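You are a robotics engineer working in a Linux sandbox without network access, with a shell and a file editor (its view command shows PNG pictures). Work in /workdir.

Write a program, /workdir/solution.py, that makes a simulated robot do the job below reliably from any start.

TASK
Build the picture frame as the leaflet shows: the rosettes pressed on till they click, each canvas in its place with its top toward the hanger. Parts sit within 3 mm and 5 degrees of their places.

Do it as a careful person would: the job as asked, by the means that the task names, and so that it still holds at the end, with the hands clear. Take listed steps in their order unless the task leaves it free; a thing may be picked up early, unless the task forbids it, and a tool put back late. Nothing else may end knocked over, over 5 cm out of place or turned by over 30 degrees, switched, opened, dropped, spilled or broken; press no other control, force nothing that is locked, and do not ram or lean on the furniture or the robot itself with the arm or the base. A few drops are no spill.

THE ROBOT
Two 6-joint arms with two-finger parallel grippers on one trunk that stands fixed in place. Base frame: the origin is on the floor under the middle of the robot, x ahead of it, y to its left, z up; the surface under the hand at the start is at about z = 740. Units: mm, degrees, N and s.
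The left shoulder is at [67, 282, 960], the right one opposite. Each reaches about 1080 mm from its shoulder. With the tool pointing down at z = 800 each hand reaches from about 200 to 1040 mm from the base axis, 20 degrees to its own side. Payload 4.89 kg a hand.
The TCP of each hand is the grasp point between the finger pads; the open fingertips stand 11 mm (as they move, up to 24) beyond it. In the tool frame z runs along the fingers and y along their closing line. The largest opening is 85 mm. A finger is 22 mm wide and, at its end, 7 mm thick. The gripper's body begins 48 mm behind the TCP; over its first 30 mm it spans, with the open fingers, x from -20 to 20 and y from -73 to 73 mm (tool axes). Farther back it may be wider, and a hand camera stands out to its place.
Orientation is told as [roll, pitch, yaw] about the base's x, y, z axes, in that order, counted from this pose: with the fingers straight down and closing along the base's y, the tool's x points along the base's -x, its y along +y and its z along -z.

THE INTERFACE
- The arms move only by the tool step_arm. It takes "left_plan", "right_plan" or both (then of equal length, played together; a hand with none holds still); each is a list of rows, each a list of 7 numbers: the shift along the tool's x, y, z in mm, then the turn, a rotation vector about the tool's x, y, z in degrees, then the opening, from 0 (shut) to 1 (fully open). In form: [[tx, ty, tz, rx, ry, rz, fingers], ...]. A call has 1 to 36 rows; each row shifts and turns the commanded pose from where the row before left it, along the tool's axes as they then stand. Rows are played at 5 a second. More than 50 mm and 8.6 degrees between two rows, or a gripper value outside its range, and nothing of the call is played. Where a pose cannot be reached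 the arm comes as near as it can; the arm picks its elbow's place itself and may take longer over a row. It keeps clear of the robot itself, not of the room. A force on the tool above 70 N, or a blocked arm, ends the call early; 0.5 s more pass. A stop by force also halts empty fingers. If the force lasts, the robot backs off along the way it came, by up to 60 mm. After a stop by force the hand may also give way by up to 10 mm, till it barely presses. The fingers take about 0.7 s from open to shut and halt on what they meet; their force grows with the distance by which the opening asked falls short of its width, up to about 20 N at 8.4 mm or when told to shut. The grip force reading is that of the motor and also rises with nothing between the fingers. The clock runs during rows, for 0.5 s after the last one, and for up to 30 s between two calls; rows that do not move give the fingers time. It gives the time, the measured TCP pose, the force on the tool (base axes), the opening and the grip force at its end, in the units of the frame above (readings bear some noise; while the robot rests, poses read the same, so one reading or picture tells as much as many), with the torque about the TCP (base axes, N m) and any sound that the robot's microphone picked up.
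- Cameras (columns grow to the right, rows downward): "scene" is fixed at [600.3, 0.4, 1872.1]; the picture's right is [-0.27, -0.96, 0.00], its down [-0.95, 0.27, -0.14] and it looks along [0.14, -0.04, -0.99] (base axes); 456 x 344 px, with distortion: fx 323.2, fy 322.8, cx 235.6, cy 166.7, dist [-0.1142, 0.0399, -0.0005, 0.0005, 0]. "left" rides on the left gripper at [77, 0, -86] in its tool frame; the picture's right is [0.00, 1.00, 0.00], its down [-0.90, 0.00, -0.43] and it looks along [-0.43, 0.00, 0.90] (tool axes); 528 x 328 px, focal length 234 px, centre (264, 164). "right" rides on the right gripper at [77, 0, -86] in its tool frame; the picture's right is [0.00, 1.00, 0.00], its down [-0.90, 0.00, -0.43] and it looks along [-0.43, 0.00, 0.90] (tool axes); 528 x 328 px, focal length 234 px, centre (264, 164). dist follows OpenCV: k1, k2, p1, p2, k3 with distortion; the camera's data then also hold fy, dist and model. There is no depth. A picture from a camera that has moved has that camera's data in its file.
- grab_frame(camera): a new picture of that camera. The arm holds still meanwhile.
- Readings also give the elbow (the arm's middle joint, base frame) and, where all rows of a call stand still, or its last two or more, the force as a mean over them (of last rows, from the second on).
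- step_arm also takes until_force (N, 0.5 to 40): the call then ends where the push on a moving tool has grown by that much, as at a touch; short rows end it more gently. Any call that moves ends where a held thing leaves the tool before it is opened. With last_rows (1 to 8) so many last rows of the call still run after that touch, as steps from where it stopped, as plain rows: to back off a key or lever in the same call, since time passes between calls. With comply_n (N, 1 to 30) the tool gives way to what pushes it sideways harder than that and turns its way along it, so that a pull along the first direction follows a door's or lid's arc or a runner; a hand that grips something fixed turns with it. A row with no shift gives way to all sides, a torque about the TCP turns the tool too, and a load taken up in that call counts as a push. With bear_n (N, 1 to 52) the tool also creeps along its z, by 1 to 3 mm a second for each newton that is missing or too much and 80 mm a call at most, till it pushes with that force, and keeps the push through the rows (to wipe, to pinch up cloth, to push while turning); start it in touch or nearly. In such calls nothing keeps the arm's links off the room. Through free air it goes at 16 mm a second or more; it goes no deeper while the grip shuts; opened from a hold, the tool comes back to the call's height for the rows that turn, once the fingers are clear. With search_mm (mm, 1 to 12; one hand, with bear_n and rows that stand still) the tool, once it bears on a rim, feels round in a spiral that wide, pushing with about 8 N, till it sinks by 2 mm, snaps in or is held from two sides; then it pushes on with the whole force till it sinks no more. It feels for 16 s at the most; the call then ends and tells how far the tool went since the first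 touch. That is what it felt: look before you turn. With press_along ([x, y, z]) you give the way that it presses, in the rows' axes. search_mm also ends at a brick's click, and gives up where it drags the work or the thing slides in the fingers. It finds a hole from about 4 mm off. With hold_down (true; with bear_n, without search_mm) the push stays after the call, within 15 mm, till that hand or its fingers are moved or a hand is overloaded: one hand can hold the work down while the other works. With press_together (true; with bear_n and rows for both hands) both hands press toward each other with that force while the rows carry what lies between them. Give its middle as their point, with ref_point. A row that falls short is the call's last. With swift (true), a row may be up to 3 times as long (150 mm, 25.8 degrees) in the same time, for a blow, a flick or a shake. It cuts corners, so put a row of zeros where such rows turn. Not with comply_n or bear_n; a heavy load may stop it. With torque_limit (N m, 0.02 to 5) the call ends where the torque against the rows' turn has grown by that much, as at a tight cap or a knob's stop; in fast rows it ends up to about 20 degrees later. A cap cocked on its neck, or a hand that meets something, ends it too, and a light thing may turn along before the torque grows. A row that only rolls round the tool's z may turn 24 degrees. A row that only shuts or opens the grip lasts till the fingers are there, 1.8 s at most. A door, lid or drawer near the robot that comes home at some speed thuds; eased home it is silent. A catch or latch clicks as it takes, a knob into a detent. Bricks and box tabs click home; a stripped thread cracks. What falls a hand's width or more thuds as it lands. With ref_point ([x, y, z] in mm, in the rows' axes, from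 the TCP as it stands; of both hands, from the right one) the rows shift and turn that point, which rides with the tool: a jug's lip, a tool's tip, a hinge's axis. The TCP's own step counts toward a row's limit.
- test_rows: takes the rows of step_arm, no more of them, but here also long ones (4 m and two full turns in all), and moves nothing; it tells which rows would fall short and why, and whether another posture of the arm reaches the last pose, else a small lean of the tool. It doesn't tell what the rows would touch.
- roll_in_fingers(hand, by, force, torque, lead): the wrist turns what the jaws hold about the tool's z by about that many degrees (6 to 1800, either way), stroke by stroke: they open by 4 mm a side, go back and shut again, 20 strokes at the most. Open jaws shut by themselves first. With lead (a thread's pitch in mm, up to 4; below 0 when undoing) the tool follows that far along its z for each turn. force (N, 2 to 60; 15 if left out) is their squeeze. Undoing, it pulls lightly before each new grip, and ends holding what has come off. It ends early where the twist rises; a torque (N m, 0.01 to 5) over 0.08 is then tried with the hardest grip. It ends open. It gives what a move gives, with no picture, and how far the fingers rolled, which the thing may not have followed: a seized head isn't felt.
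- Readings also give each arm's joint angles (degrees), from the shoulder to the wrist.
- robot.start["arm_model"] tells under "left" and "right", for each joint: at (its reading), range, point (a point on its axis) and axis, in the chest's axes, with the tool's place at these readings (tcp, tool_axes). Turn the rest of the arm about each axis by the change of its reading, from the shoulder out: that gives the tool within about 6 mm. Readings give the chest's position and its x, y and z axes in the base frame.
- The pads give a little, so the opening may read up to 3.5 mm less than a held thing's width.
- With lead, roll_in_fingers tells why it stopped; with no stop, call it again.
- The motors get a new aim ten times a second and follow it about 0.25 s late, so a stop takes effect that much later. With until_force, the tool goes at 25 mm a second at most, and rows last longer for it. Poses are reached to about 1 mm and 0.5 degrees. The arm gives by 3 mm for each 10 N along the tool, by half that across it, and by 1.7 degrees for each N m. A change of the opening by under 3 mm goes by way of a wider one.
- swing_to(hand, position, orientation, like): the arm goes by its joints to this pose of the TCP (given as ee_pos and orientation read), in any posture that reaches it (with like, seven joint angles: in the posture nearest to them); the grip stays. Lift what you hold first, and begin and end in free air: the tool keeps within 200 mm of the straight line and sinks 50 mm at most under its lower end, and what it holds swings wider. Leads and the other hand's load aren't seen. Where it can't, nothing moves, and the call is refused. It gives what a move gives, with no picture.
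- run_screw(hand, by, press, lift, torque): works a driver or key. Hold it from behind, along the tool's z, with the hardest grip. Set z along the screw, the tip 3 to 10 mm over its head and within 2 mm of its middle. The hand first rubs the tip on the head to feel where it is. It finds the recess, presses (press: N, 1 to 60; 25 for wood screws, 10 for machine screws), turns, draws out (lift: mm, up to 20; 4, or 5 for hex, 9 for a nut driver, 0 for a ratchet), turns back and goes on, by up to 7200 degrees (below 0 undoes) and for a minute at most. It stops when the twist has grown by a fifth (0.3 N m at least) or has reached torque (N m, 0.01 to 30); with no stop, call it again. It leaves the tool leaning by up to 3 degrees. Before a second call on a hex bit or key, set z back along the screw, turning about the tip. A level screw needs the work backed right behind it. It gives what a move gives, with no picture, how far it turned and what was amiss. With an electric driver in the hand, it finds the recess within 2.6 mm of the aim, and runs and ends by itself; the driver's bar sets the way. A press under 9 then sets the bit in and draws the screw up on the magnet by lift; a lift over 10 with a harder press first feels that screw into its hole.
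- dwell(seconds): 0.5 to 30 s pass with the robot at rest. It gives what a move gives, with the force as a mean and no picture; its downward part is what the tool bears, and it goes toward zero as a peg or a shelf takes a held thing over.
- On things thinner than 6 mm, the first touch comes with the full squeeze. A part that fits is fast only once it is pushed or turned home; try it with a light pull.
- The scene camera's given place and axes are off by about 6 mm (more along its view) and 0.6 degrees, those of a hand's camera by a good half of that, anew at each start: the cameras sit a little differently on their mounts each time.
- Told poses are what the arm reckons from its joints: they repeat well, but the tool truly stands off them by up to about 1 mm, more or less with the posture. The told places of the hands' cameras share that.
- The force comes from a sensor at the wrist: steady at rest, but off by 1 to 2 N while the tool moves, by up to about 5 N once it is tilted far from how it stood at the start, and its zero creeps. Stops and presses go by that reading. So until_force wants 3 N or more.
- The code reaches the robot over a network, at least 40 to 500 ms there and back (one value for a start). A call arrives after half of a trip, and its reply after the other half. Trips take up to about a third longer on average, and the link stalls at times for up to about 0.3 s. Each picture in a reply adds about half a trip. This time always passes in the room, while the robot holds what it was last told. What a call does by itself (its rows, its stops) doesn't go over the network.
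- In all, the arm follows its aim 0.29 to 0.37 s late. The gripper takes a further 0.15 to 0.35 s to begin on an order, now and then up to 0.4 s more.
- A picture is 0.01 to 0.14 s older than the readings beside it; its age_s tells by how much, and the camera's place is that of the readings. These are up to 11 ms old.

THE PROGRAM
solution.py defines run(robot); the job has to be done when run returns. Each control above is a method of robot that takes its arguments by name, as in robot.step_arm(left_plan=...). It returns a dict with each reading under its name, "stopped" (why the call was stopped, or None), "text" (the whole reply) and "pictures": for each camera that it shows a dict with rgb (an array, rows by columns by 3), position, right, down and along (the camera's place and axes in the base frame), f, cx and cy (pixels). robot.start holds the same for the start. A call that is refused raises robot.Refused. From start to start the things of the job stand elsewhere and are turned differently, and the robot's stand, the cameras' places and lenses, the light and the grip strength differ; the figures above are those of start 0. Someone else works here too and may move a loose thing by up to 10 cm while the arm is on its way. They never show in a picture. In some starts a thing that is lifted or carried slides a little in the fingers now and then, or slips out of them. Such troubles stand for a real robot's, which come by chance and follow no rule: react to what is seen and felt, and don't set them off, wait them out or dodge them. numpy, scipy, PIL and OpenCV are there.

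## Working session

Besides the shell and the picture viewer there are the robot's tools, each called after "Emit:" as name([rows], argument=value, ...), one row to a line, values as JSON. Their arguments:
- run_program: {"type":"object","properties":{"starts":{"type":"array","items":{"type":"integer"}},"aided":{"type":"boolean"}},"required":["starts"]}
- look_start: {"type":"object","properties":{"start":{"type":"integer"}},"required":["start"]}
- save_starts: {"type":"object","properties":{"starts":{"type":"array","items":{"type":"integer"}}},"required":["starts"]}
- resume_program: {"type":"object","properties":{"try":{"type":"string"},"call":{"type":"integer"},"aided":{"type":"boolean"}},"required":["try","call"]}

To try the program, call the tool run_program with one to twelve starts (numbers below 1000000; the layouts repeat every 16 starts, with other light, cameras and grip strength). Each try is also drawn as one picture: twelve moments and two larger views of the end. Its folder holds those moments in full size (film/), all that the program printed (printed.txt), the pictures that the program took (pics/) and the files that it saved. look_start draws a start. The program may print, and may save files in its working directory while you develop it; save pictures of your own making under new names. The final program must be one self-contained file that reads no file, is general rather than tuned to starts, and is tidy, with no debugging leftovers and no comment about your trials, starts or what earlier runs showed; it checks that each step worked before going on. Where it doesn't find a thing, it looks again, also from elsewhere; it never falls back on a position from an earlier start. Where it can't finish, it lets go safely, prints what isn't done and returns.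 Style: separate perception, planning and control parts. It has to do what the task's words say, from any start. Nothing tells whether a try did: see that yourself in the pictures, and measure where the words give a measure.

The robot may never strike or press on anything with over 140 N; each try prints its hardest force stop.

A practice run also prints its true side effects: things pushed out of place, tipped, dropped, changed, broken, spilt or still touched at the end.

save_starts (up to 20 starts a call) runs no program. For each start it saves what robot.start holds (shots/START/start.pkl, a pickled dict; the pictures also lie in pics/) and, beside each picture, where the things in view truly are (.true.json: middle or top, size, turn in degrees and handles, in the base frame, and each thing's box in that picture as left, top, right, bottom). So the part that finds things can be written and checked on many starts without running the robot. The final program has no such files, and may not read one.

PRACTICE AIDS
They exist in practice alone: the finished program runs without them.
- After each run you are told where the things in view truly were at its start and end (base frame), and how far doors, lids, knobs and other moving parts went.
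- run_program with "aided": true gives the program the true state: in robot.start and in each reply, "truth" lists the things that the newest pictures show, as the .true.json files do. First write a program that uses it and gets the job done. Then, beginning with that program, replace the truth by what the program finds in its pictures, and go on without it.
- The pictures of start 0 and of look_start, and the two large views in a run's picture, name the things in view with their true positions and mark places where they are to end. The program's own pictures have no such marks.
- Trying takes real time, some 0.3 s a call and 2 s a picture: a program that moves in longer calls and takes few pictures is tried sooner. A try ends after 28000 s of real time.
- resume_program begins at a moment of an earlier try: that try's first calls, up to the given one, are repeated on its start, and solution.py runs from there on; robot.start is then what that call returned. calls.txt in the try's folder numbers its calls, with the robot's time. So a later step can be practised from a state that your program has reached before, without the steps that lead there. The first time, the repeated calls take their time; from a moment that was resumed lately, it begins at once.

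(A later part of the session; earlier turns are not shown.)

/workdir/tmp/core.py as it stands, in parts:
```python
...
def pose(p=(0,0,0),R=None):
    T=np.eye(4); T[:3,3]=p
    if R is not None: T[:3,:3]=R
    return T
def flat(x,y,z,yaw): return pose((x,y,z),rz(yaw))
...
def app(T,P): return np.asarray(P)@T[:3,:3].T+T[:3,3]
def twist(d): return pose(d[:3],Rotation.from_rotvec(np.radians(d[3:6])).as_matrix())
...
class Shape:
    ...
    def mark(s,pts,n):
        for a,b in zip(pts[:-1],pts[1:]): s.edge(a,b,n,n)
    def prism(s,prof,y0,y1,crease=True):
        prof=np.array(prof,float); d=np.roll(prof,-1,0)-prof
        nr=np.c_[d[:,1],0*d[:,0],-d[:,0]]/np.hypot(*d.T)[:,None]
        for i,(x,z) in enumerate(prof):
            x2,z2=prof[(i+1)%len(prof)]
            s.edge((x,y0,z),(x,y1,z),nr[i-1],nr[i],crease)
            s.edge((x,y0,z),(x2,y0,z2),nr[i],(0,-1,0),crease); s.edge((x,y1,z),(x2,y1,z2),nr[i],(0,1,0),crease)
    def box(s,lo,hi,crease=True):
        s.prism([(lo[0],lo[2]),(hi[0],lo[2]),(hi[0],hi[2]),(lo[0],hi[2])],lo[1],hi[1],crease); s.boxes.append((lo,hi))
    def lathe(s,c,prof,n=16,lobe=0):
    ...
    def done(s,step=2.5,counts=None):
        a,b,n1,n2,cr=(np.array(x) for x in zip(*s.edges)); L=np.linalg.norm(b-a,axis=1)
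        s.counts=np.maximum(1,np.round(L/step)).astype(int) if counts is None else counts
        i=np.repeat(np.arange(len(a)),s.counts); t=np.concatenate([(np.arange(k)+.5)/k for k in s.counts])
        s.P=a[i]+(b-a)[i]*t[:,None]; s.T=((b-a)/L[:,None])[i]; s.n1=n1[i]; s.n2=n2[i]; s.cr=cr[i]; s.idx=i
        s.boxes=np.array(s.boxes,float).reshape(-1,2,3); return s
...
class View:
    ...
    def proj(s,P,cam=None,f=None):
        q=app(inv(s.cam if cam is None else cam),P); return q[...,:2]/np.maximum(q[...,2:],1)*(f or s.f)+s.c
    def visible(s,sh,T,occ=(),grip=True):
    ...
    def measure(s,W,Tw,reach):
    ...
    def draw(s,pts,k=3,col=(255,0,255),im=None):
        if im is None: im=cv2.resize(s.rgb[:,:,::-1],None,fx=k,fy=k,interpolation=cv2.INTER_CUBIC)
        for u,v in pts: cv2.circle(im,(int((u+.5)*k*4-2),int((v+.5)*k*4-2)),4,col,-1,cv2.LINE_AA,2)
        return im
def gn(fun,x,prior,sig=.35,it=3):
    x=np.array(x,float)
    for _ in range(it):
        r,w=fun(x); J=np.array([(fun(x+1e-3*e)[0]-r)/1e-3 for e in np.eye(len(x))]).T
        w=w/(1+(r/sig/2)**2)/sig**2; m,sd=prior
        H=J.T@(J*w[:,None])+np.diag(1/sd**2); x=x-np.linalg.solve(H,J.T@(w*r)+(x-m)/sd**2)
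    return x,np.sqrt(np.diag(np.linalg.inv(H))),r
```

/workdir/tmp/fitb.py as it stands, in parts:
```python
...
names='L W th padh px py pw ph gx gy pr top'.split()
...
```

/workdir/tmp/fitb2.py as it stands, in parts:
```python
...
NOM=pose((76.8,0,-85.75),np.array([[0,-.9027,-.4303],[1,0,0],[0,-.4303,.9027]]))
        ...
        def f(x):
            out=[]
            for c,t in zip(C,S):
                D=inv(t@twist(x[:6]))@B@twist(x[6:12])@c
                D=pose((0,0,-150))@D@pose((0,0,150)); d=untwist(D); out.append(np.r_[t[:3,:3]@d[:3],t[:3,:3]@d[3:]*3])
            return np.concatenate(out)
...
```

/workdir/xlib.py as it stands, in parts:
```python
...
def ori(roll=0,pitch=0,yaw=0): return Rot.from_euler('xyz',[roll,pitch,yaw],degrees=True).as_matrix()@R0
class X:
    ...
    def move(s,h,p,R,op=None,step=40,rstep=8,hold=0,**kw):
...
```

```bash
cd /workdir; cat > tmp/fitp.py <<'E'
import sys,glob,json; sys.path.insert(0,'tmp')
from core import *
from fitb import board
from fitb2 import NOM
np.set_printoptions(precision=2,suppress=True,linewidth=200)
GB=np.array([139.25,79.4,7,3,79.7,29.85,35,25,127.55,67.7,3,29])
def fit(V,mk,g0,poses,names,mount=None,gs=1.,reaches=(8,5,3,2,1.5,1.2),padsfirst=False,occ=()):
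    g0=np.array(g0,float); sh=mk(g0); cn=sh.counts; ng=len(g0); npz=len(poses); nv=len(V)
    x=np.r_[np.zeros(6) if mount is None else mount,0,g0,np.zeros(3*npz),np.zeros(3*nv)]; m=x.copy()
    sd=np.r_[([4]*3+[.5]*3) if mount is None else [1e-3]*6,.5,np.ones(ng)*gs,np.ones(3*npz)*10,np.ones(3*nv)*.25]
    def un(x):
        d=x[7+ng:7+ng+3*npz].reshape(-1,3)
        return twist(x[:6]),x[6],x[7:7+ng],[flat(p[0]+e[0],p[1]+e[1],740,p[2]+e[2]) for p,e in zip(poses,d)],x[7+ng+3*npz:].reshape(-1,3)
    cache={}
    for reach in reaches:
        M,bias,g,Ts,dv=un(x); sh=mk(g,cn); obs=[]
        for k,v in enumerate(V):
            v.cam=pose(dv[k])@v.tool@NOM@M
            for j,T in enumerate(Ts):
                if np.linalg.norm(v.cam[:3,3]-T[:3,3])>260: continue
                i=v.visible(sh,T)
                if reach>3 and padsfirst: i=i[(abs(sh.P[i,0])<120)&(abs(sh.P[i,1])<60)]
                if len(i)<5: continue
                uv,n,st=v.measure(app(T,sh.P[i]),sh.T[i]@T[:3,:3].T,reach)
                lum=lambda q:cv2.remap(v.im,q[None].astype('f4'),None,1)[0].sum(1)
                obs.append((k,j,i,uv,n,np.minimum(st/15,1),np.sign(lum(uv+n)-lum(uv-n))))
        def fun(x):
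            M,bias,g,Ts,dv=un(x); key=tuple(g)
            if key not in cache: cache[key]=mk(g,cn).P
            P=cache[key]
            return np.concatenate([((V[k].proj(app(Ts[j],P[i]),pose(dv[k])@V[k].tool@NOM@M)-uv)*n).sum(1)-bias*sg for k,j,i,uv,n,w,sg in obs]),np.concatenate([o[5] for o in obs])*.5
        s2=sd.copy()
        if reach>3: s2[6:7+ng]=1e-3
        x,e,r=gn(fun,x,(m,s2),sig=max(.3,reach/5),it=2)
    print('mad %.2f bias %.2f'%(np.median(abs(r)),x[6]),dict(zip(names.split(),x[7:7+ng].round(2).tolist())),x[7+ng:7+ng+3*npz])
    M,bias,g,Ts,dv=un(x)
    for k,v in enumerate(V): v.cam=pose(dv[k])@v.tool@NOM@M
    return x[:6],mk(g),Ts
def crop(v,sh,T,c=(0,0,7),k=5,w=45):
    im=v.draw(v.proj(app(T,sh.P[v.visible(sh,T)])),k=k); u=(v.proj(app(T,np.array(c,float)))*k).astype(int)
    im=cv2.copyMakeBorder(im,w*k,w*k,w*k,w*k,0); return im[u[1]:u[1]+2*w*k,u[0]:u[0]+2*w*k][::-1,::-1]
def ring(c,r,z,n=12): a=np.arange(n+1)*2*np.pi/n; return np.c_[c+r*np.cos(a)*1.023,r*np.sin(a)*1.023,0*a+z]
def rail(long):
  def mk(g,cn=None):
    L,Lb,h,hl,w,gx,r,sy,sw,sz,ht=g; s=Shape()
    if long: s.prism([(-L,0),(L,0),(L,hl),(Lb,hl),(Lb,h),(-Lb,h),(-Lb,hl),(-L,hl)],-w,w); s.boxes=[((-L,-w,0),(L,w,hl)),((-Lb,-w,0),(Lb,w,h))]
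    else: s.prism([(-L,hl),(-Lb,hl),(-Lb,0),(Lb,0),(Lb,hl),(L,hl),(L,h),(-L,h)],-w,w); s.boxes=[((-L,-w,hl),(L,w,h)),((-Lb,-w,0),(Lb,w,h))]
    for k in (-1,1):
        s.mark(ring(k*gx,r,hl if long else ht),(0,0,1))
        for y in (sy-sw,sy+sw): s.mark([(-Lb,k*y,sz),(Lb,k*y,sz)],(0,0,1))
    return s.done(2.5,cn)
  return mk
def sdiv(g,cn=None):
    L,h,w,n,nh=g; s=Shape(); s.prism([(-L,0),(-n,0),(-n,nh),(n,nh),(n,0),(L,0),(L,h),(-L,h)],-w,w); s.boxes=[((-L,-w,0),(-n,w,h)),((n,-w,0),(L,w,h)),((-L,-w,nh),(L,w,h))]; return s.done(1.5,cn)
def ldiv(g,cn=None):
    L,h,w,c,n,nh=g; s=Shape(); s.prism([(-L,0),(L,0),(L,h),(c+n,h),(c+n,nh),(c-n,nh),(c-n,h),(n-c,h),(n-c,nh),(-n-c,nh),(-n-c,h),(-L,h)],-w,w)
    s.boxes=[((-L,-w,0),(L,w,nh)),((-L,-w,0),(-c-n,w,h)),((n-c,-w,0),(c-n,w,h)),((c+n,-w,0),(L,w,h))]; return s.done(1.5,cn)
def ros(g,cn=None):
    r,h,r2,h2,lobe=g; s=Shape(); s.lathe((0,0),[(r,0),(r,h),(r2,h2)],32,lobe/10); s.edges=[(*e[:4],abs(e[0][2]-h)+abs(e[1][2]-h)<1e-6) for e in s.edges]; s.boxes=[((-7,-7,0),(7,7,h))]; return s.done(2.5,cn)
def canv(g,cn=None):
    s=Shape(); s.box((-g[0],-g[1],0),(g[0],g[1],g[2])); return s.done(2,cn)
if __name__=='__main__':
    D={f.split('/')[-1][:-4]:View(f) for f in sorted(glob.glob('runs/004_start0/[ts]_*.pkl'))}
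    VR=[v for v in D.values() if v.h=='right']; VL=[v for v in D.values() if v.h=='left']
    nm='L W th padh px py pw ph gx gy pr top'
    mR,sh,T=fit(VR,board,GB,[(894.5,-50,-90)],nm,gs=1e-3,reaches=(14,10,8,5,3,2,1.5),padsfirst=True); print(mR)
    mL,sh,T=fit(VL,board,GB,[(T[0][0,3],T[0][1,3],-90)],nm,gs=1e-3,reaches=(14,10,8,5,3,2,1.5),padsfirst=True); print(mL)
    fit(VR,board,GB,[(T[0][0,3],T[0][1,3],-90)],nm,mR,gs=.5,reaches=(4,3,2,1.5))
    nm='L Lb h hl w gx r sy sw sz ht'; C=[]
    _,sh,T=fit(VR,rail(1),[139.3,115.5,13.4,6.7,11.6,127.55,3.7,8,1.1,14,7],[(715,-81,-85),(782,-15,-89)],nm,mR,reaches=(4,3,2,1.5,1.2))
    C+=[crop(D['t_long'],sh,T[0],(120,0,7)),crop(D['s_long'],sh,T[0],(120,0,7))]
    _,sh,T=fit(VR,rail(0),[79.4,55.7,13.4,6.7,11.6,67.7,3.7,8,1.1,14,13.4],[(936,-232,2),(917,-326,-41)],nm,mR,reaches=(4,3,2,1.5,1.2))
    C+=[crop(D['t_peg_short'],sh,T[0],(-60,0,7)),crop(D['s_short'],sh,T[0],(-60,0,7))]
    _,sh,T=fit(VR,sdiv,[55,13,4,4.7,6.5],[(751,-367,-122),(716,-512,74)],'L h w n nh',mR,reaches=(4,3,2,1.5,1.2))
    C+=[crop(D['s_sdiv2'],sh,T[1],(30,0,7))]
    _,sh,T=fit(VR,ros,[11.5,8,9,10.5,.8],[(787,-267,-52)],'r h r2 h2 lobe',mR,reaches=(4,3,2,1.5,1.2))
    C+=[crop(D['s_ros'],sh,T[0]),crop(D['t_ros'],sh,T[0])]
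    _,sh,T=fit(VL,ldiv,[114.7,13,4,39.85,4.7,6.5],[(1041,38,-86)],'L h w c n nh',mL,reaches=(4,3,2,1.5,1.2))
    _,sh,T=fit(VL,canv,[35,25,18],[(751,299,-105),(726,188,136),(867,262,4),(891,165,132),(982,162,88),(1008,365,-40)],'L w h',mL,reaches=(6,4,3,2,1.5,1.2))
    C+=[crop(D['s_hill'],sh,T[0],(20,-15,9))]
    pickle.dump((mR,mL,T),open('tmp/s0.pkl','wb'))
    cv2.imwrite('tmp/a.png',np.vstack([np.hstack(C[:4]),np.hstack(C[4:])]))
E
time python3 tmp/fitp.py
```

```text
mad 0.27 bias 0.39 {'L': 139.25, 'W': 79.4, 'th': 7.0, 'padh': 3.0, 'px': 79.7, 'py': 29.85, 'pw': 35.0, 'ph': 25.0, 'gx': 127.55, 'gy': 67.7, 'pr': 3.0, 'top': 29.0} [-0.88  0.51  0.16]
[-1.75 -2.09  1.56  0.05 -0.1  -0.01]
mad 0.69 bias 0.10 {'L': 139.25, 'W': 79.4, 'th': 7.0, 'padh': 3.0, 'px': 79.7, 'py': 29.85, 'pw': 35.0, 'ph': 25.0, 'gx': 127.55, 'gy': 67.7, 'pr': 3.0, 'top': 29.0} [ 3.03 -0.96  2.4 ]
[-0.02 -0.96 -0.27 -0.27 -0.14 -0.41]
mad 0.22 bias 0.61 {'L': 140.17, 'W': 79.76, 'th': 5.45, 'padh': 3.21, 'px': 80.48, 'py': 30.18, 'pw': 35.38, 'ph': 25.31, 'gx': 128.66, 'gy': 68.35, 'pr': 3.23, 'top': 26.47} [-1.96  2.19  0.19]
mad 0.44 bias 0.24 {'L': 139.56, 'Lb': 115.33, 'h': 13.58, 'hl': 6.24, 'w': 11.59, 'gx': 127.71, 'r': 3.53, 'sy': 8.11, 'sw': 0.65, 'sz': 14.04, 'ht': 7.0} [-0.96  0.79  0.02 -0.84  0.63 -0.02]
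mad 0.22 bias -0.00 {'L': 79.49, 'Lb': 54.97, 'h': 13.13, 'hl': 6.96, 'w': 11.46, 'gx': 67.66, 'r': 3.29, 'sy': 8.03, 'sw': 1.17, 'sz': 13.79, 'ht': 13.39} [-0.83  0.27  0.13 -0.41  0.99  0.31]
mad 0.14 bias -0.01 {'L': 54.63, 'h': 12.47, 'w': 4.14, 'n': 4.43, 'nh': 6.47} [-1.5   0.31  0.12 -0.45  1.1  -0.25]
mad 0.18 bias 0.06 {'r': 10.38, 'h': 8.63, 'r2': 8.3, 'h2': 11.03, 'lobe': -0.98} [-1.72 -0.04  0.18]
mad 0.30 bias 0.51 {'L': 114.61, 'h': 13.47, 'w': 2.94, 'c': 40.02, 'n': 5.5, 'nh': 7.39} [-0.11  0.57  0.6 ]
mad 0.46 bias -0.08 {'L': 34.78, 'w': 25.16, 'h': 17.0} [ 0.24 -1.46  0.01  1.77  0.85  0.05  1.18  1.13  0.02  0.68  0.13  0.15  0.8  -0.41  0.22  2.68  0.31  0.19]
real	0m7.900s
user	0m12.883s
sys	0m0.416s
```

View /workdir/tmp/a.png

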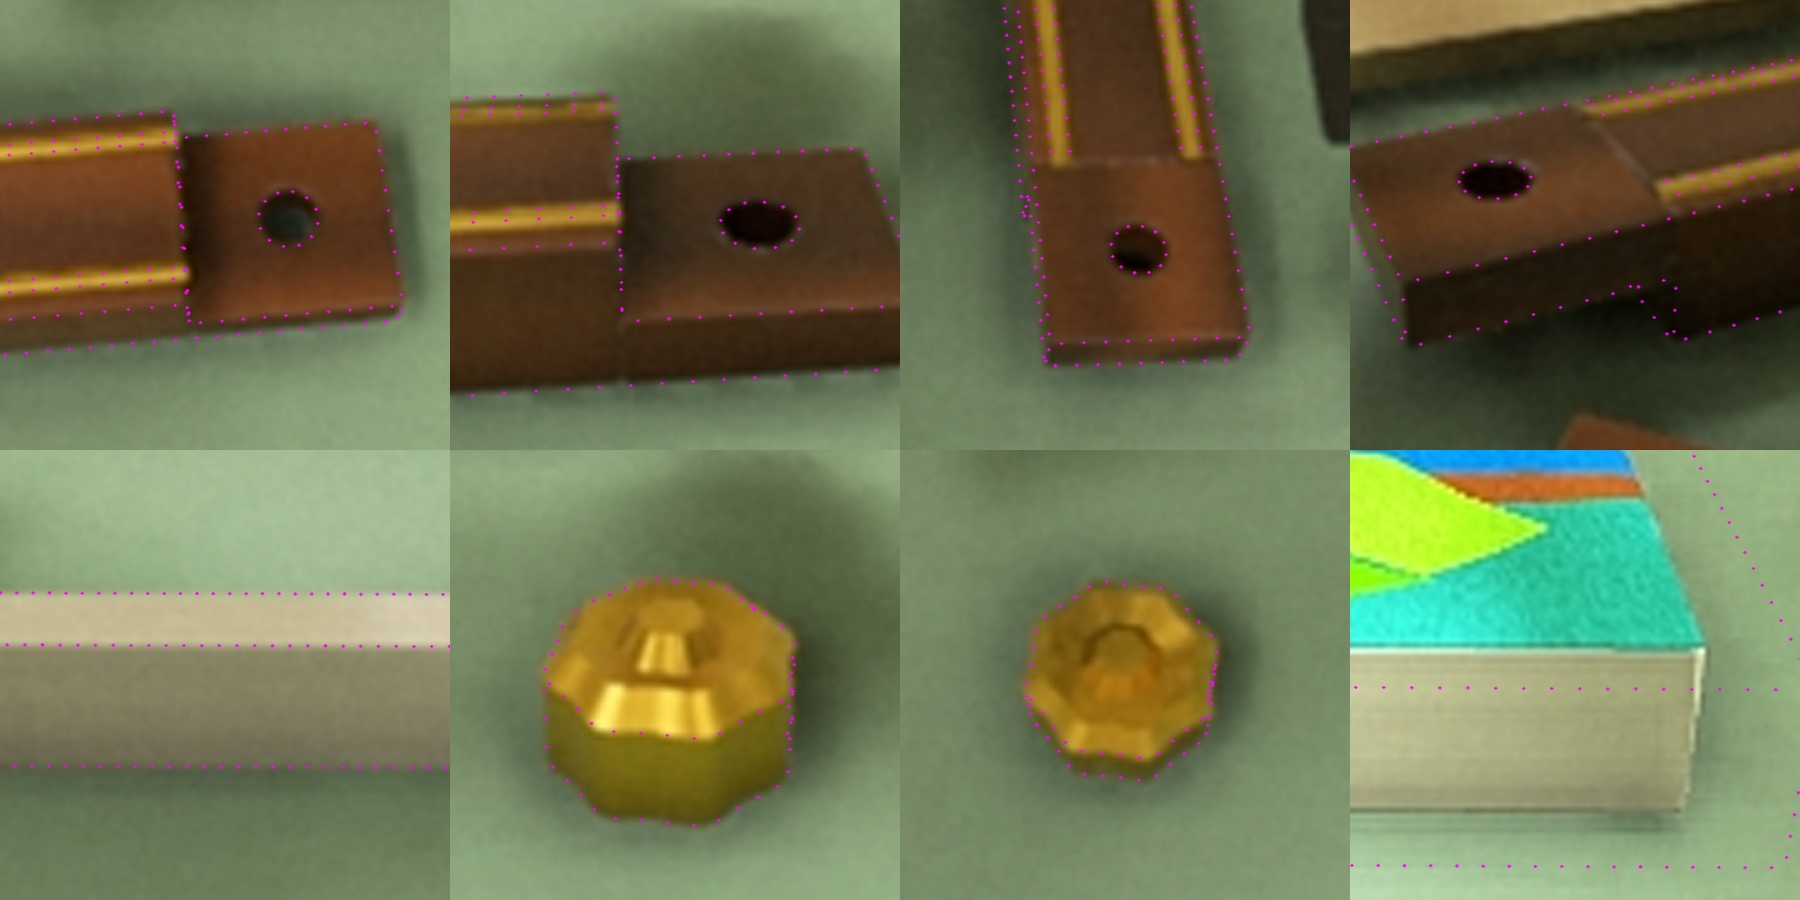

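```bash
cd /workdir
cat > ex1.py <<'E'
def run(robot):
    x=X(robot)
    import io,contextlib
    with contextlib.redirect_stdout(io.StringIO()):
        x.move('right',[800,-560,800],ori(),op=0,hold=5)
    def st(rows,tag,**kw):
        x.last=r=robot.step_arm(right_plan=rows,**kw); print(tag,r['right_ee_pos'],r['right_orientation'],r['right_force'][2],r['right_finger_gap'],r['stopped'] and r['stopped'][:70]); return r
    Z=[0,0,0,0,0,0,0]
    for i in range(3): st([Z],'zero')
    for i in range(6): st([[-.3,0,0,0,0,0,0]],'x+.3')
    for i in range(4): st([[0,0,0,0,0,.1,0]],'rz')
    for i in range(3): st([[0,0,5,0,0,0,0]],'dn5'); st([[0,0,-5,0,0,0,0]],'up5')
    for i in range(3): st([[0,0,2,0,0,0,0]]*5+[[0,0,-2,0,0,0,0]]*5,'dnup')
    x.last=r=robot.dwell(seconds=1); print('dwell',r['right_ee_pos'],r['right_orientation'])
    for g in (0,.3,.65,1):
        st([[0,0,0,0,0,0,g]]*5,'g')
        z=x.last['right_ee_pos'][2]
        st([[0,0,z-772+12*g*g,0,0,0,g]],'near')
        r=st([[0,0,.7,0,0,0,g]]*30,'touch',until_force=4)
        if g==0: print(r['text'][-420:])
        r=st([[0,0,0,0,0,0,g]]*2,'rest')
        st([[0,0,-15,0,0,0,g]],'up')
E
cat xlib.py ex1.py > solution.py
```

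```text
(no output)
```

Emit:
run_program(starts=[1])

```text
start 1: the program ran to its end; ended at 71 s after 44 calls; force stops 0; side effects: none; picture: runs/006_start1/film.png
truly, at the start (base frame, mm): backing board middle [856.0, 8.0, 754.0], turned -90.0 degrees; long frame rail middle [669.0, -48.0, 747.0], turned 85.0 degrees; short frame rail middle [862.0, -206.0, 747.0], turned 4.0 degrees; long frame rail middle [731.0, 2.0, 747.0], turned -90.0 degrees; short frame rail middle [879.0, -260.0, 747.0], turned 0.0 degrees; long divider middle [994.0, -16.0, 746.0], turned -97.0 degrees; short divider middle [840.0, -318.0, 746.0], turned 8.0 degrees; short divider middle [756.0, -431.0, 746.0], turned -149.0 degrees; small hill canvas middle [785.0, 301.0, 749.0], turned -58.0 degrees; small palm canvas middle [942.0, 194.0, 749.0], turned -1.0 degrees; small sunflower canvas middle [890.0, 307.0, 749.0], turned -156.0 degrees; small harbour canvas middle [863.0, 406.0, 749.0], turned -60.0 degrees; small cat canvas middle [675.0, 379.0, 749.0], turned 8.0 degrees; small poppy canvas middle [685.0, 215.0, 749.0], turned -70.0 degrees; corner rosette middle [1105.0, -207.0, 747.0], turned 145.0 degrees; corner rosette middle [726.0, -190.0, 747.0], turned 39.0 degrees
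truly, at the end (base frame, mm): backing board middle [856.0, 8.0, 754.0], turned -90.0 degrees; long frame rail middle [669.0, -48.0, 747.0], turned 85.0 degrees; short frame rail middle [862.0, -206.0, 747.0], turned 4.0 degrees; long frame rail middle [731.0, 2.0, 747.0], turned -90.0 degrees; short frame rail middle [879.0, -260.0, 747.0], turned 0.0 degrees; long divider middle [994.0, -16.0, 746.0], turned -97.0 degrees; short divider middle [840.0, -318.0, 746.0], turned 8.0 degrees; short divider middle [756.0, -431.0, 746.0], turned -149.0 degrees; small hill canvas middle [785.0, 301.0, 749.0], turned -58.0 degrees; small palm canvas middle [942.0, 194.0, 749.0], turned -1.0 degrees; small sunflower canvas middle [890.0, 307.0, 749.0], turned -156.0 degrees; small harbour canvas middle [863.0, 406.0, 749.0], turned -60.0 degrees; small cat canvas middle [675.0, 379.0, 749.0], turned 8.0 degrees; small poppy canvas middle [685.0, 215.0, 749.0], turned -70.0 degrees; corner rosette middle [1105.0, -207.0, 747.0], turned 145.0 degrees; corner rosette middle [726.0, -190.0, 747.0], turned 39.0 degrees
0.0, 0.1, 0.0] -0.2 0.0 None
rz [802.2, -559.8, 800.2] [0.0, 0.1, 0.0] -0.5 0.0 None
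dn5 [802.1, -559.8, 795.1] [0.0, 0.1, 0.0] -0.5 0.0 None
up5 [802.2, -559.9, 799.8] [0.0, 0.1, 0.0] -0.1 0.0 None
dn5 [802.1, -559.9, 794.8] [0.0, 0.1, 0.0] 0.2 0.0 None
up5 [802.2, -559.8, 799.7] [0.0, 0.1, 0.0] -0.9 0.0 None
dn5 [802.2, -559.8, 794.6] [0.1, 0.1, 0.0] -0.2 0.0 None
up5 [802.1, -559.7, 800.0] [0.0, 0.1, 0.0] -0.4 0.0 None
dnup [802.0, -559.6, 800.0] [0.0, 0.1, 0.0] -0.7 0.0 None
dnup [801.9, -559.6, 800.1] [0.0, 0.1, 0.0] -0.1 0.0 None
dnup [801.8, -559.5, 800.2] [0.0, 0.1, 0.0] 0.4 0.0 None
dwell [801.8, -559.5, 800.2] [0.0, 0.1, 0.0]
g [801.8, -559.5, 800.2] [0.0, 0.1, 0.0] -0.1 0.0 None
near [802.4, -559.8, 772.4] [0.0, 0.0, -0.5] -0.3 0.0 None
touch [802.1, -559.5, 764.2] [0.0, 0.1, -0.5] 0.8 0.0 stopped in row 16 (right hand): the force on the tool changed by as mu
oint angles: [-20.9, 49.8, 0.0, 75.8, 125.5, 90.0, -20.4]
right_elbow: [365.9, -528.9, 1234.0]
right joints allow a turn about the tool's z of: [190.0, -150.0]
chest position: [0.2, 0.1, 960.0]
chest axes: [[1.0, 0.0, 0.0], [0.0, 1.0, 0.0], [0.0, 0.0, 1.0]]
stopped in row 16 (right hand): the force on the tool changed by as much as was asked; the commanded pose now lies on the row's line, as far along as the tool got
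rest [802.1, -559.5, 764.2] [0.0, 0.1, -0.5] 0.2 0.0 None
up [802.0, -559.6, 779.2] [0.0, 0.1, -0.5] -0.6 0.0 None
g [802.1, -559.6, 779.3] [0.0, 0.1, -0.5] -0.3 25.9 None
near [802.5, -559.7, 770.9] [0.0, 0.0, -0.5] -0.6 25.9 None
touch [802.3, -559.6, 764.1] [0.0, 0.1, -0.5] 0.5 25.9 stopped in row 14 (right hand): the force on the tool changed by as mu
rest [802.3, -559.7, 764.1] [0.0, 0.1, -0.5] -0.7 25.9 None
up [801.9, -559.4, 778.3] [0.0, 0.1, -0.5] -0.8 25.9 None
g [802.0, -559.4, 778.6] [0.0, 0.1, -0.5] -0.5 56.0 None
near [802.3, -559.6, 767.5] [0.0, 0.1, -0.5] -0.6 56.0 None
touch [802.0, -559.6, 760.1] [0.0, 0.1, -0.5] 0.3 56.0 stopped in row 15 (right hand): the force on the tool changed by as mu
rest [802.1, -559.6, 760.1] [0.0, 0.1, -0.5] -0.2 56.0 None
up [802.0, -559.7, 774.7] [0.0, 0.1, -0.5] -0.7 56.0 None
g [802.1, -559.7, 774.7] [0.0, 0.1, -0.5] -0.8 84.7 None
near [802.3, -559.6, 759.9] [0.1, 0.1, -0.5] 0.0 84.7 None
touch [802.7, -559.7, 751.5] [0.0, 0.1, -0.5] 0.3 85.0 stopped in row 17 (right hand): the force on the tool changed by as mu
rest [802.7, -559.7, 751.5] [0.0, 0.1, -0.5] 0.0 84.7 None
up [802.4, -559.7, 765.9] [0.0, 0.1, -0.5] -0.9 84.7 None
```

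```bash
cd /workdir; head -28 runs/006_start1/printed.txt
```

```text
zero [800.7, -559.9, 800.2] [0.0, 0.1, 0.0] -0.8 0.0 None
zero [800.7, -559.9, 800.2] [0.0, 0.1, 0.0] -1.0 0.0 None
zero [800.7, -559.9, 800.2] [0.0, 0.1, 0.0] -0.7 0.0 None
x+.3 [800.7, -559.9, 800.2] [0.0, 0.1, 0.0] -0.5 0.0 None
x+.3 [800.7, -559.9, 800.2] [0.0, 0.1, 0.0] -0.5 0.0 None
x+.3 [800.7, -559.9, 800.2] [0.0, 0.1, 0.0] -0.4 0.0 None
x+.3 [801.5, -558.9, 800.2] [0.0, 0.1, 0.0] -0.2 0.0 None
x+.3 [802.3, -559.8, 800.1] [0.0, 0.1, 0.0] -0.5 0.0 None
x+.3 [802.2, -559.8, 800.1] [0.0, 0.1, 0.0] -0.1 0.0 None
rz [802.2, -559.7, 800.1] [0.0, 0.1, 0.0] -0.3 0.0 None
rz [802.2, -559.8, 800.2] [0.0, 0.1, 0.0] -0.2 0.0 None
rz [802.2, -559.8, 800.2] [0.0, 0.1, 0.0] -0.2 0.0 None
rz [802.2, -559.8, 800.2] [0.0, 0.1, 0.0] -0.5 0.0 None
dn5 [802.1, -559.8, 795.1] [0.0, 0.1, 0.0] -0.5 0.0 None
up5 [802.2, -559.9, 799.8] [0.0, 0.1, 0.0] -0.1 0.0 None
dn5 [802.1, -559.9, 794.8] [0.0, 0.1, 0.0] 0.2 0.0 None
up5 [802.2, -559.8, 799.7] [0.0, 0.1, 0.0] -0.9 0.0 None
dn5 [802.2, -559.8, 794.6] [0.1, 0.1, 0.0] -0.2 0.0 None
up5 [802.1, -559.7, 800.0] [0.0, 0.1, 0.0] -0.4 0.0 None
dnup [802.0, -559.6, 800.0] [0.0, 0.1, 0.0] -0.7 0.0 None
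dnup [801.9, -559.6, 800.1] [0.0, 0.1, 0.0] -0.1 0.0 None
dnup [801.8, -559.5, 800.2] [0.0, 0.1, 0.0] 0.4 0.0 None
dwell [801.8, -559.5, 800.2] [0.0, 0.1, 0.0]
g [801.8, -559.5, 800.2] [0.0, 0.1, 0.0] -0.1 0.0 None
near [802.4, -559.8, 772.4] [0.0, 0.0, -0.5] -0.3 0.0 None
touch [802.1, -559.5, 764.2] [0.0, 0.1, -0.5] 0.8 0.0 stopped in row 16 (right hand): the force on the tool changed by as mu
oint angles: [-20.9, 49.8, 0.0, 75.8, 125.5, 90.0, -20.4]
right_elbow: [365.9, -528.9, 1234.0]
```

```bash
cd /workdir; cat > ex1.py <<'E'
def run(robot):
    x=X(robot)
    import io,contextlib
    with contextlib.redirect_stdout(io.StringIO()):
        x.move('right',[850,-150,830],ori(),op=0,hold=5)
    def st(rows):
        x.last=r=robot.step_arm(right_plan=rows); return r
    def row(i,v): r=[0]*7; r[i]=v; return r
    for name,i,big,small,get in (('yaw',5,1.5,.1,lambda r:-r['right_orientation'][2]),('y',1,3,.25,lambda r:r['right_ee_pos'][1]+150),('x',0,3,.25,lambda r:850-r['right_ee_pos'][0]),('roll',3,1.5,.1,lambda r:-r['right_orientation'][0])):
        c=0
        for mode in ('creep','same','zig','zag'):
            out=[]
            for k in range(10 if mode!='same' else 4):
                s=small if mode!='same' else 0
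                if mode=='creep': r=st([row(i,s)])
                elif mode=='zag': r=st([row(i,-big),row(i,0),row(i,big/2),row(i,big/2+s)])
                else: r=st([row(i,big),row(i,0),row(i,-big/2),row(i,-big/2+s)])
                c+=s; out.append(round(get(r)-c,2))
            print(name,mode,out)
        st([row(i,-c)])
    out=[]
    for k in range(12):
        r=st([[0,0,2,0,0,0,0]]); out.append(r['right_ee_pos']+r['right_orientation'])
    print(np.array(out).T.tolist())
E
cat xlib.py ex1.py > solution.py
```

```text
(no output)
```

Emit:
run_program(starts=[2])

```text
start 2: the program ran to its end; ended at 207 s after 153 calls; force stops 0; side effects: none; picture: runs/007_start2/film.png
truly, at the start (base frame, mm): backing board middle [852.0, 106.0, 754.0], turned -90.0 degrees; long frame rail middle [665.0, 85.0, 747.0], turned -93.0 degrees; short frame rail middle [881.0, -140.0, 747.0], turned 6.0 degrees; long frame rail middle [727.0, 122.0, 747.0], turned -93.0 degrees; short frame rail middle [727.0, -410.0, 747.0], turned 74.0 degrees; long divider middle [989.0, 73.0, 746.0], turned 84.0 degrees; short divider middle [891.0, -336.0, 746.0], turned -83.0 degrees; short divider middle [735.0, -131.0, 746.0], turned -46.0 degrees; small hill canvas middle [811.0, 348.0, 749.0], turned 177.0 degrees; small palm canvas middle [665.0, 379.0, 749.0], turned 138.0 degrees; small sunflower canvas middle [930.0, 570.0, 749.0], turned -14.0 degrees; small harbour canvas middle [1057.0, 356.0, 749.0], turned 168.0 degrees; small cat canvas middle [950.0, 424.0, 749.0], turned -115.0 degrees; small poppy canvas middle [738.0, 563.0, 749.0], turned 119.0 degrees; corner rosette middle [740.0, -234.0, 747.0], turned -95.0 degrees;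 corner rosette middle [762.0, -290.0, 747.0], turned 101.0 degrees
truly, at the end (base frame, mm): backing board middle [852.0, 106.0, 754.0], turned -90.0 degrees; long frame rail middle [665.0, 85.0, 747.0], turned -93.0 degrees; short frame rail middle [881.0, -140.0, 747.0], turned 6.0 degrees; long frame rail middle [727.0, 122.0, 747.0], turned -93.0 degrees; short frame rail middle [727.0, -410.0, 747.0], turned 74.0 degrees; long divider middle [989.0, 73.0, 746.0], turned 84.0 degrees; short divider middle [891.0, -336.0, 746.0], turned -83.0 degrees; short divider middle [735.0, -131.0, 746.0], turned -46.0 degrees; small hill canvas middle [811.0, 348.0, 749.0], turned 177.0 degrees; small palm canvas middle [665.0, 379.0, 749.0], turned 138.0 degrees; small sunflower canvas middle [930.0, 570.0, 749.0], turned -14.0 degrees; small harbour canvas middle [1057.0, 356.0, 749.0], turned 168.0 degrees; small cat canvas middle [950.0, 424.0, 749.0], turned -115.0 degrees; small poppy canvas middle [738.0, 563.0, 749.0], turned 119.0 degrees; corner rosette middle [740.0, -234.0, 747.0], turned -95.0 degrees; corner rosette middle [762.0, -290.0, 747.0], turned 101.0 degrees
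yaw creep [-0.1, -0.2, -0.3, 0.1, 0.0, -0.1, -0.2, -0.3, 0.2, 0.0]
yaw same [0.0, 0.0, 0.1, 0.0]
yaw zig [0.2, 0.1, 0.0, -0.1, -0.1, 0.3, 0.2, 0.1, 0.1, -0.0]
yaw zag [-0.1, -0.1, -0.0, 0.1, -0.1, -0.1, -0.0, -0.1, -0.1, -0.1]
y creep [0.05, -0.2, -0.45, -0.7, -0.95, -0.3, -0.55, -0.8, -0.75, -1.0]
y same [0.0, -0.1, -0.2, -0.3]
y zig [-0.45, -0.2, -0.55, -0.8, -0.85, -0.7, -0.35, -0.1, -0.25, 0.6]
y zag [0.25, -0.2, 0.35, 0.1, -0.05, 0.4, 0.15, -0.1, 0.45, 0.0]
x creep [-0.35, -0.7, -0.85, 0.2, -0.05, -0.3, -0.55, -0.8, -1.05, -0.5]
x same [-0.4, -1.0, -0.9, -0.4]
x zig [-1.15, -0.5, -0.55, -0.1, -0.45, 0.0, -0.35, -0.4, -0.55, -0.2]
x zag [0.05, -0.2, -0.15, -0.3, 0.45, 0.2, -0.05, -0.3, 0.15, -0.1]
roll creep [-0.2, -0.3, -0.0, -0.1, -0.2, -0.3, -0.4, 0.2, 0.1, 0.0]
roll same [0.1, 0.1, 0.0, 0.0]
roll zig [0.0, 0.1, 0.0, 0.1, -0.0, -0.1, -0.0, -0.1, -0.1, 0.2]
roll zag [-0.1, -0.2, -0.2, -0.2, -0.2, -0.2, -0.2, -0.0, -0.0, -0.1]
[[849.5, 849.5, 849.6, 849.6, 849.7, 849.5, 849.5, 849.6, 849.6, 849.4, 849.4, 849.5], [-149.8, -149.7, -149.6, -149.4, -149.7, -149.5, -149.5, -149.8, -149.5, -149.6, -149.7, -149.4], [828.4, 826.2, 824.4, 822.6, 820.3, 818.1, 816.3, 814.0, 812.3, 810.2, 807.9, 806.0], [-0.1, -0.1, -0.1, -0.1, -0.1, -0.1, -0.1, -0.1, -0.1, -0.1, -0.1, -0.1], [0.0, 0.0, 0.0, 0.0, 0.1, 0.1, 0.0, 0.0, 0.0, 0.0, 0.0, 0.1], [0.0, 0.0, 0.0, 0.0, 0.0, 0.0, 0.0, 0.0, 0.0, 0.0, 0.0, 0.0]]
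```

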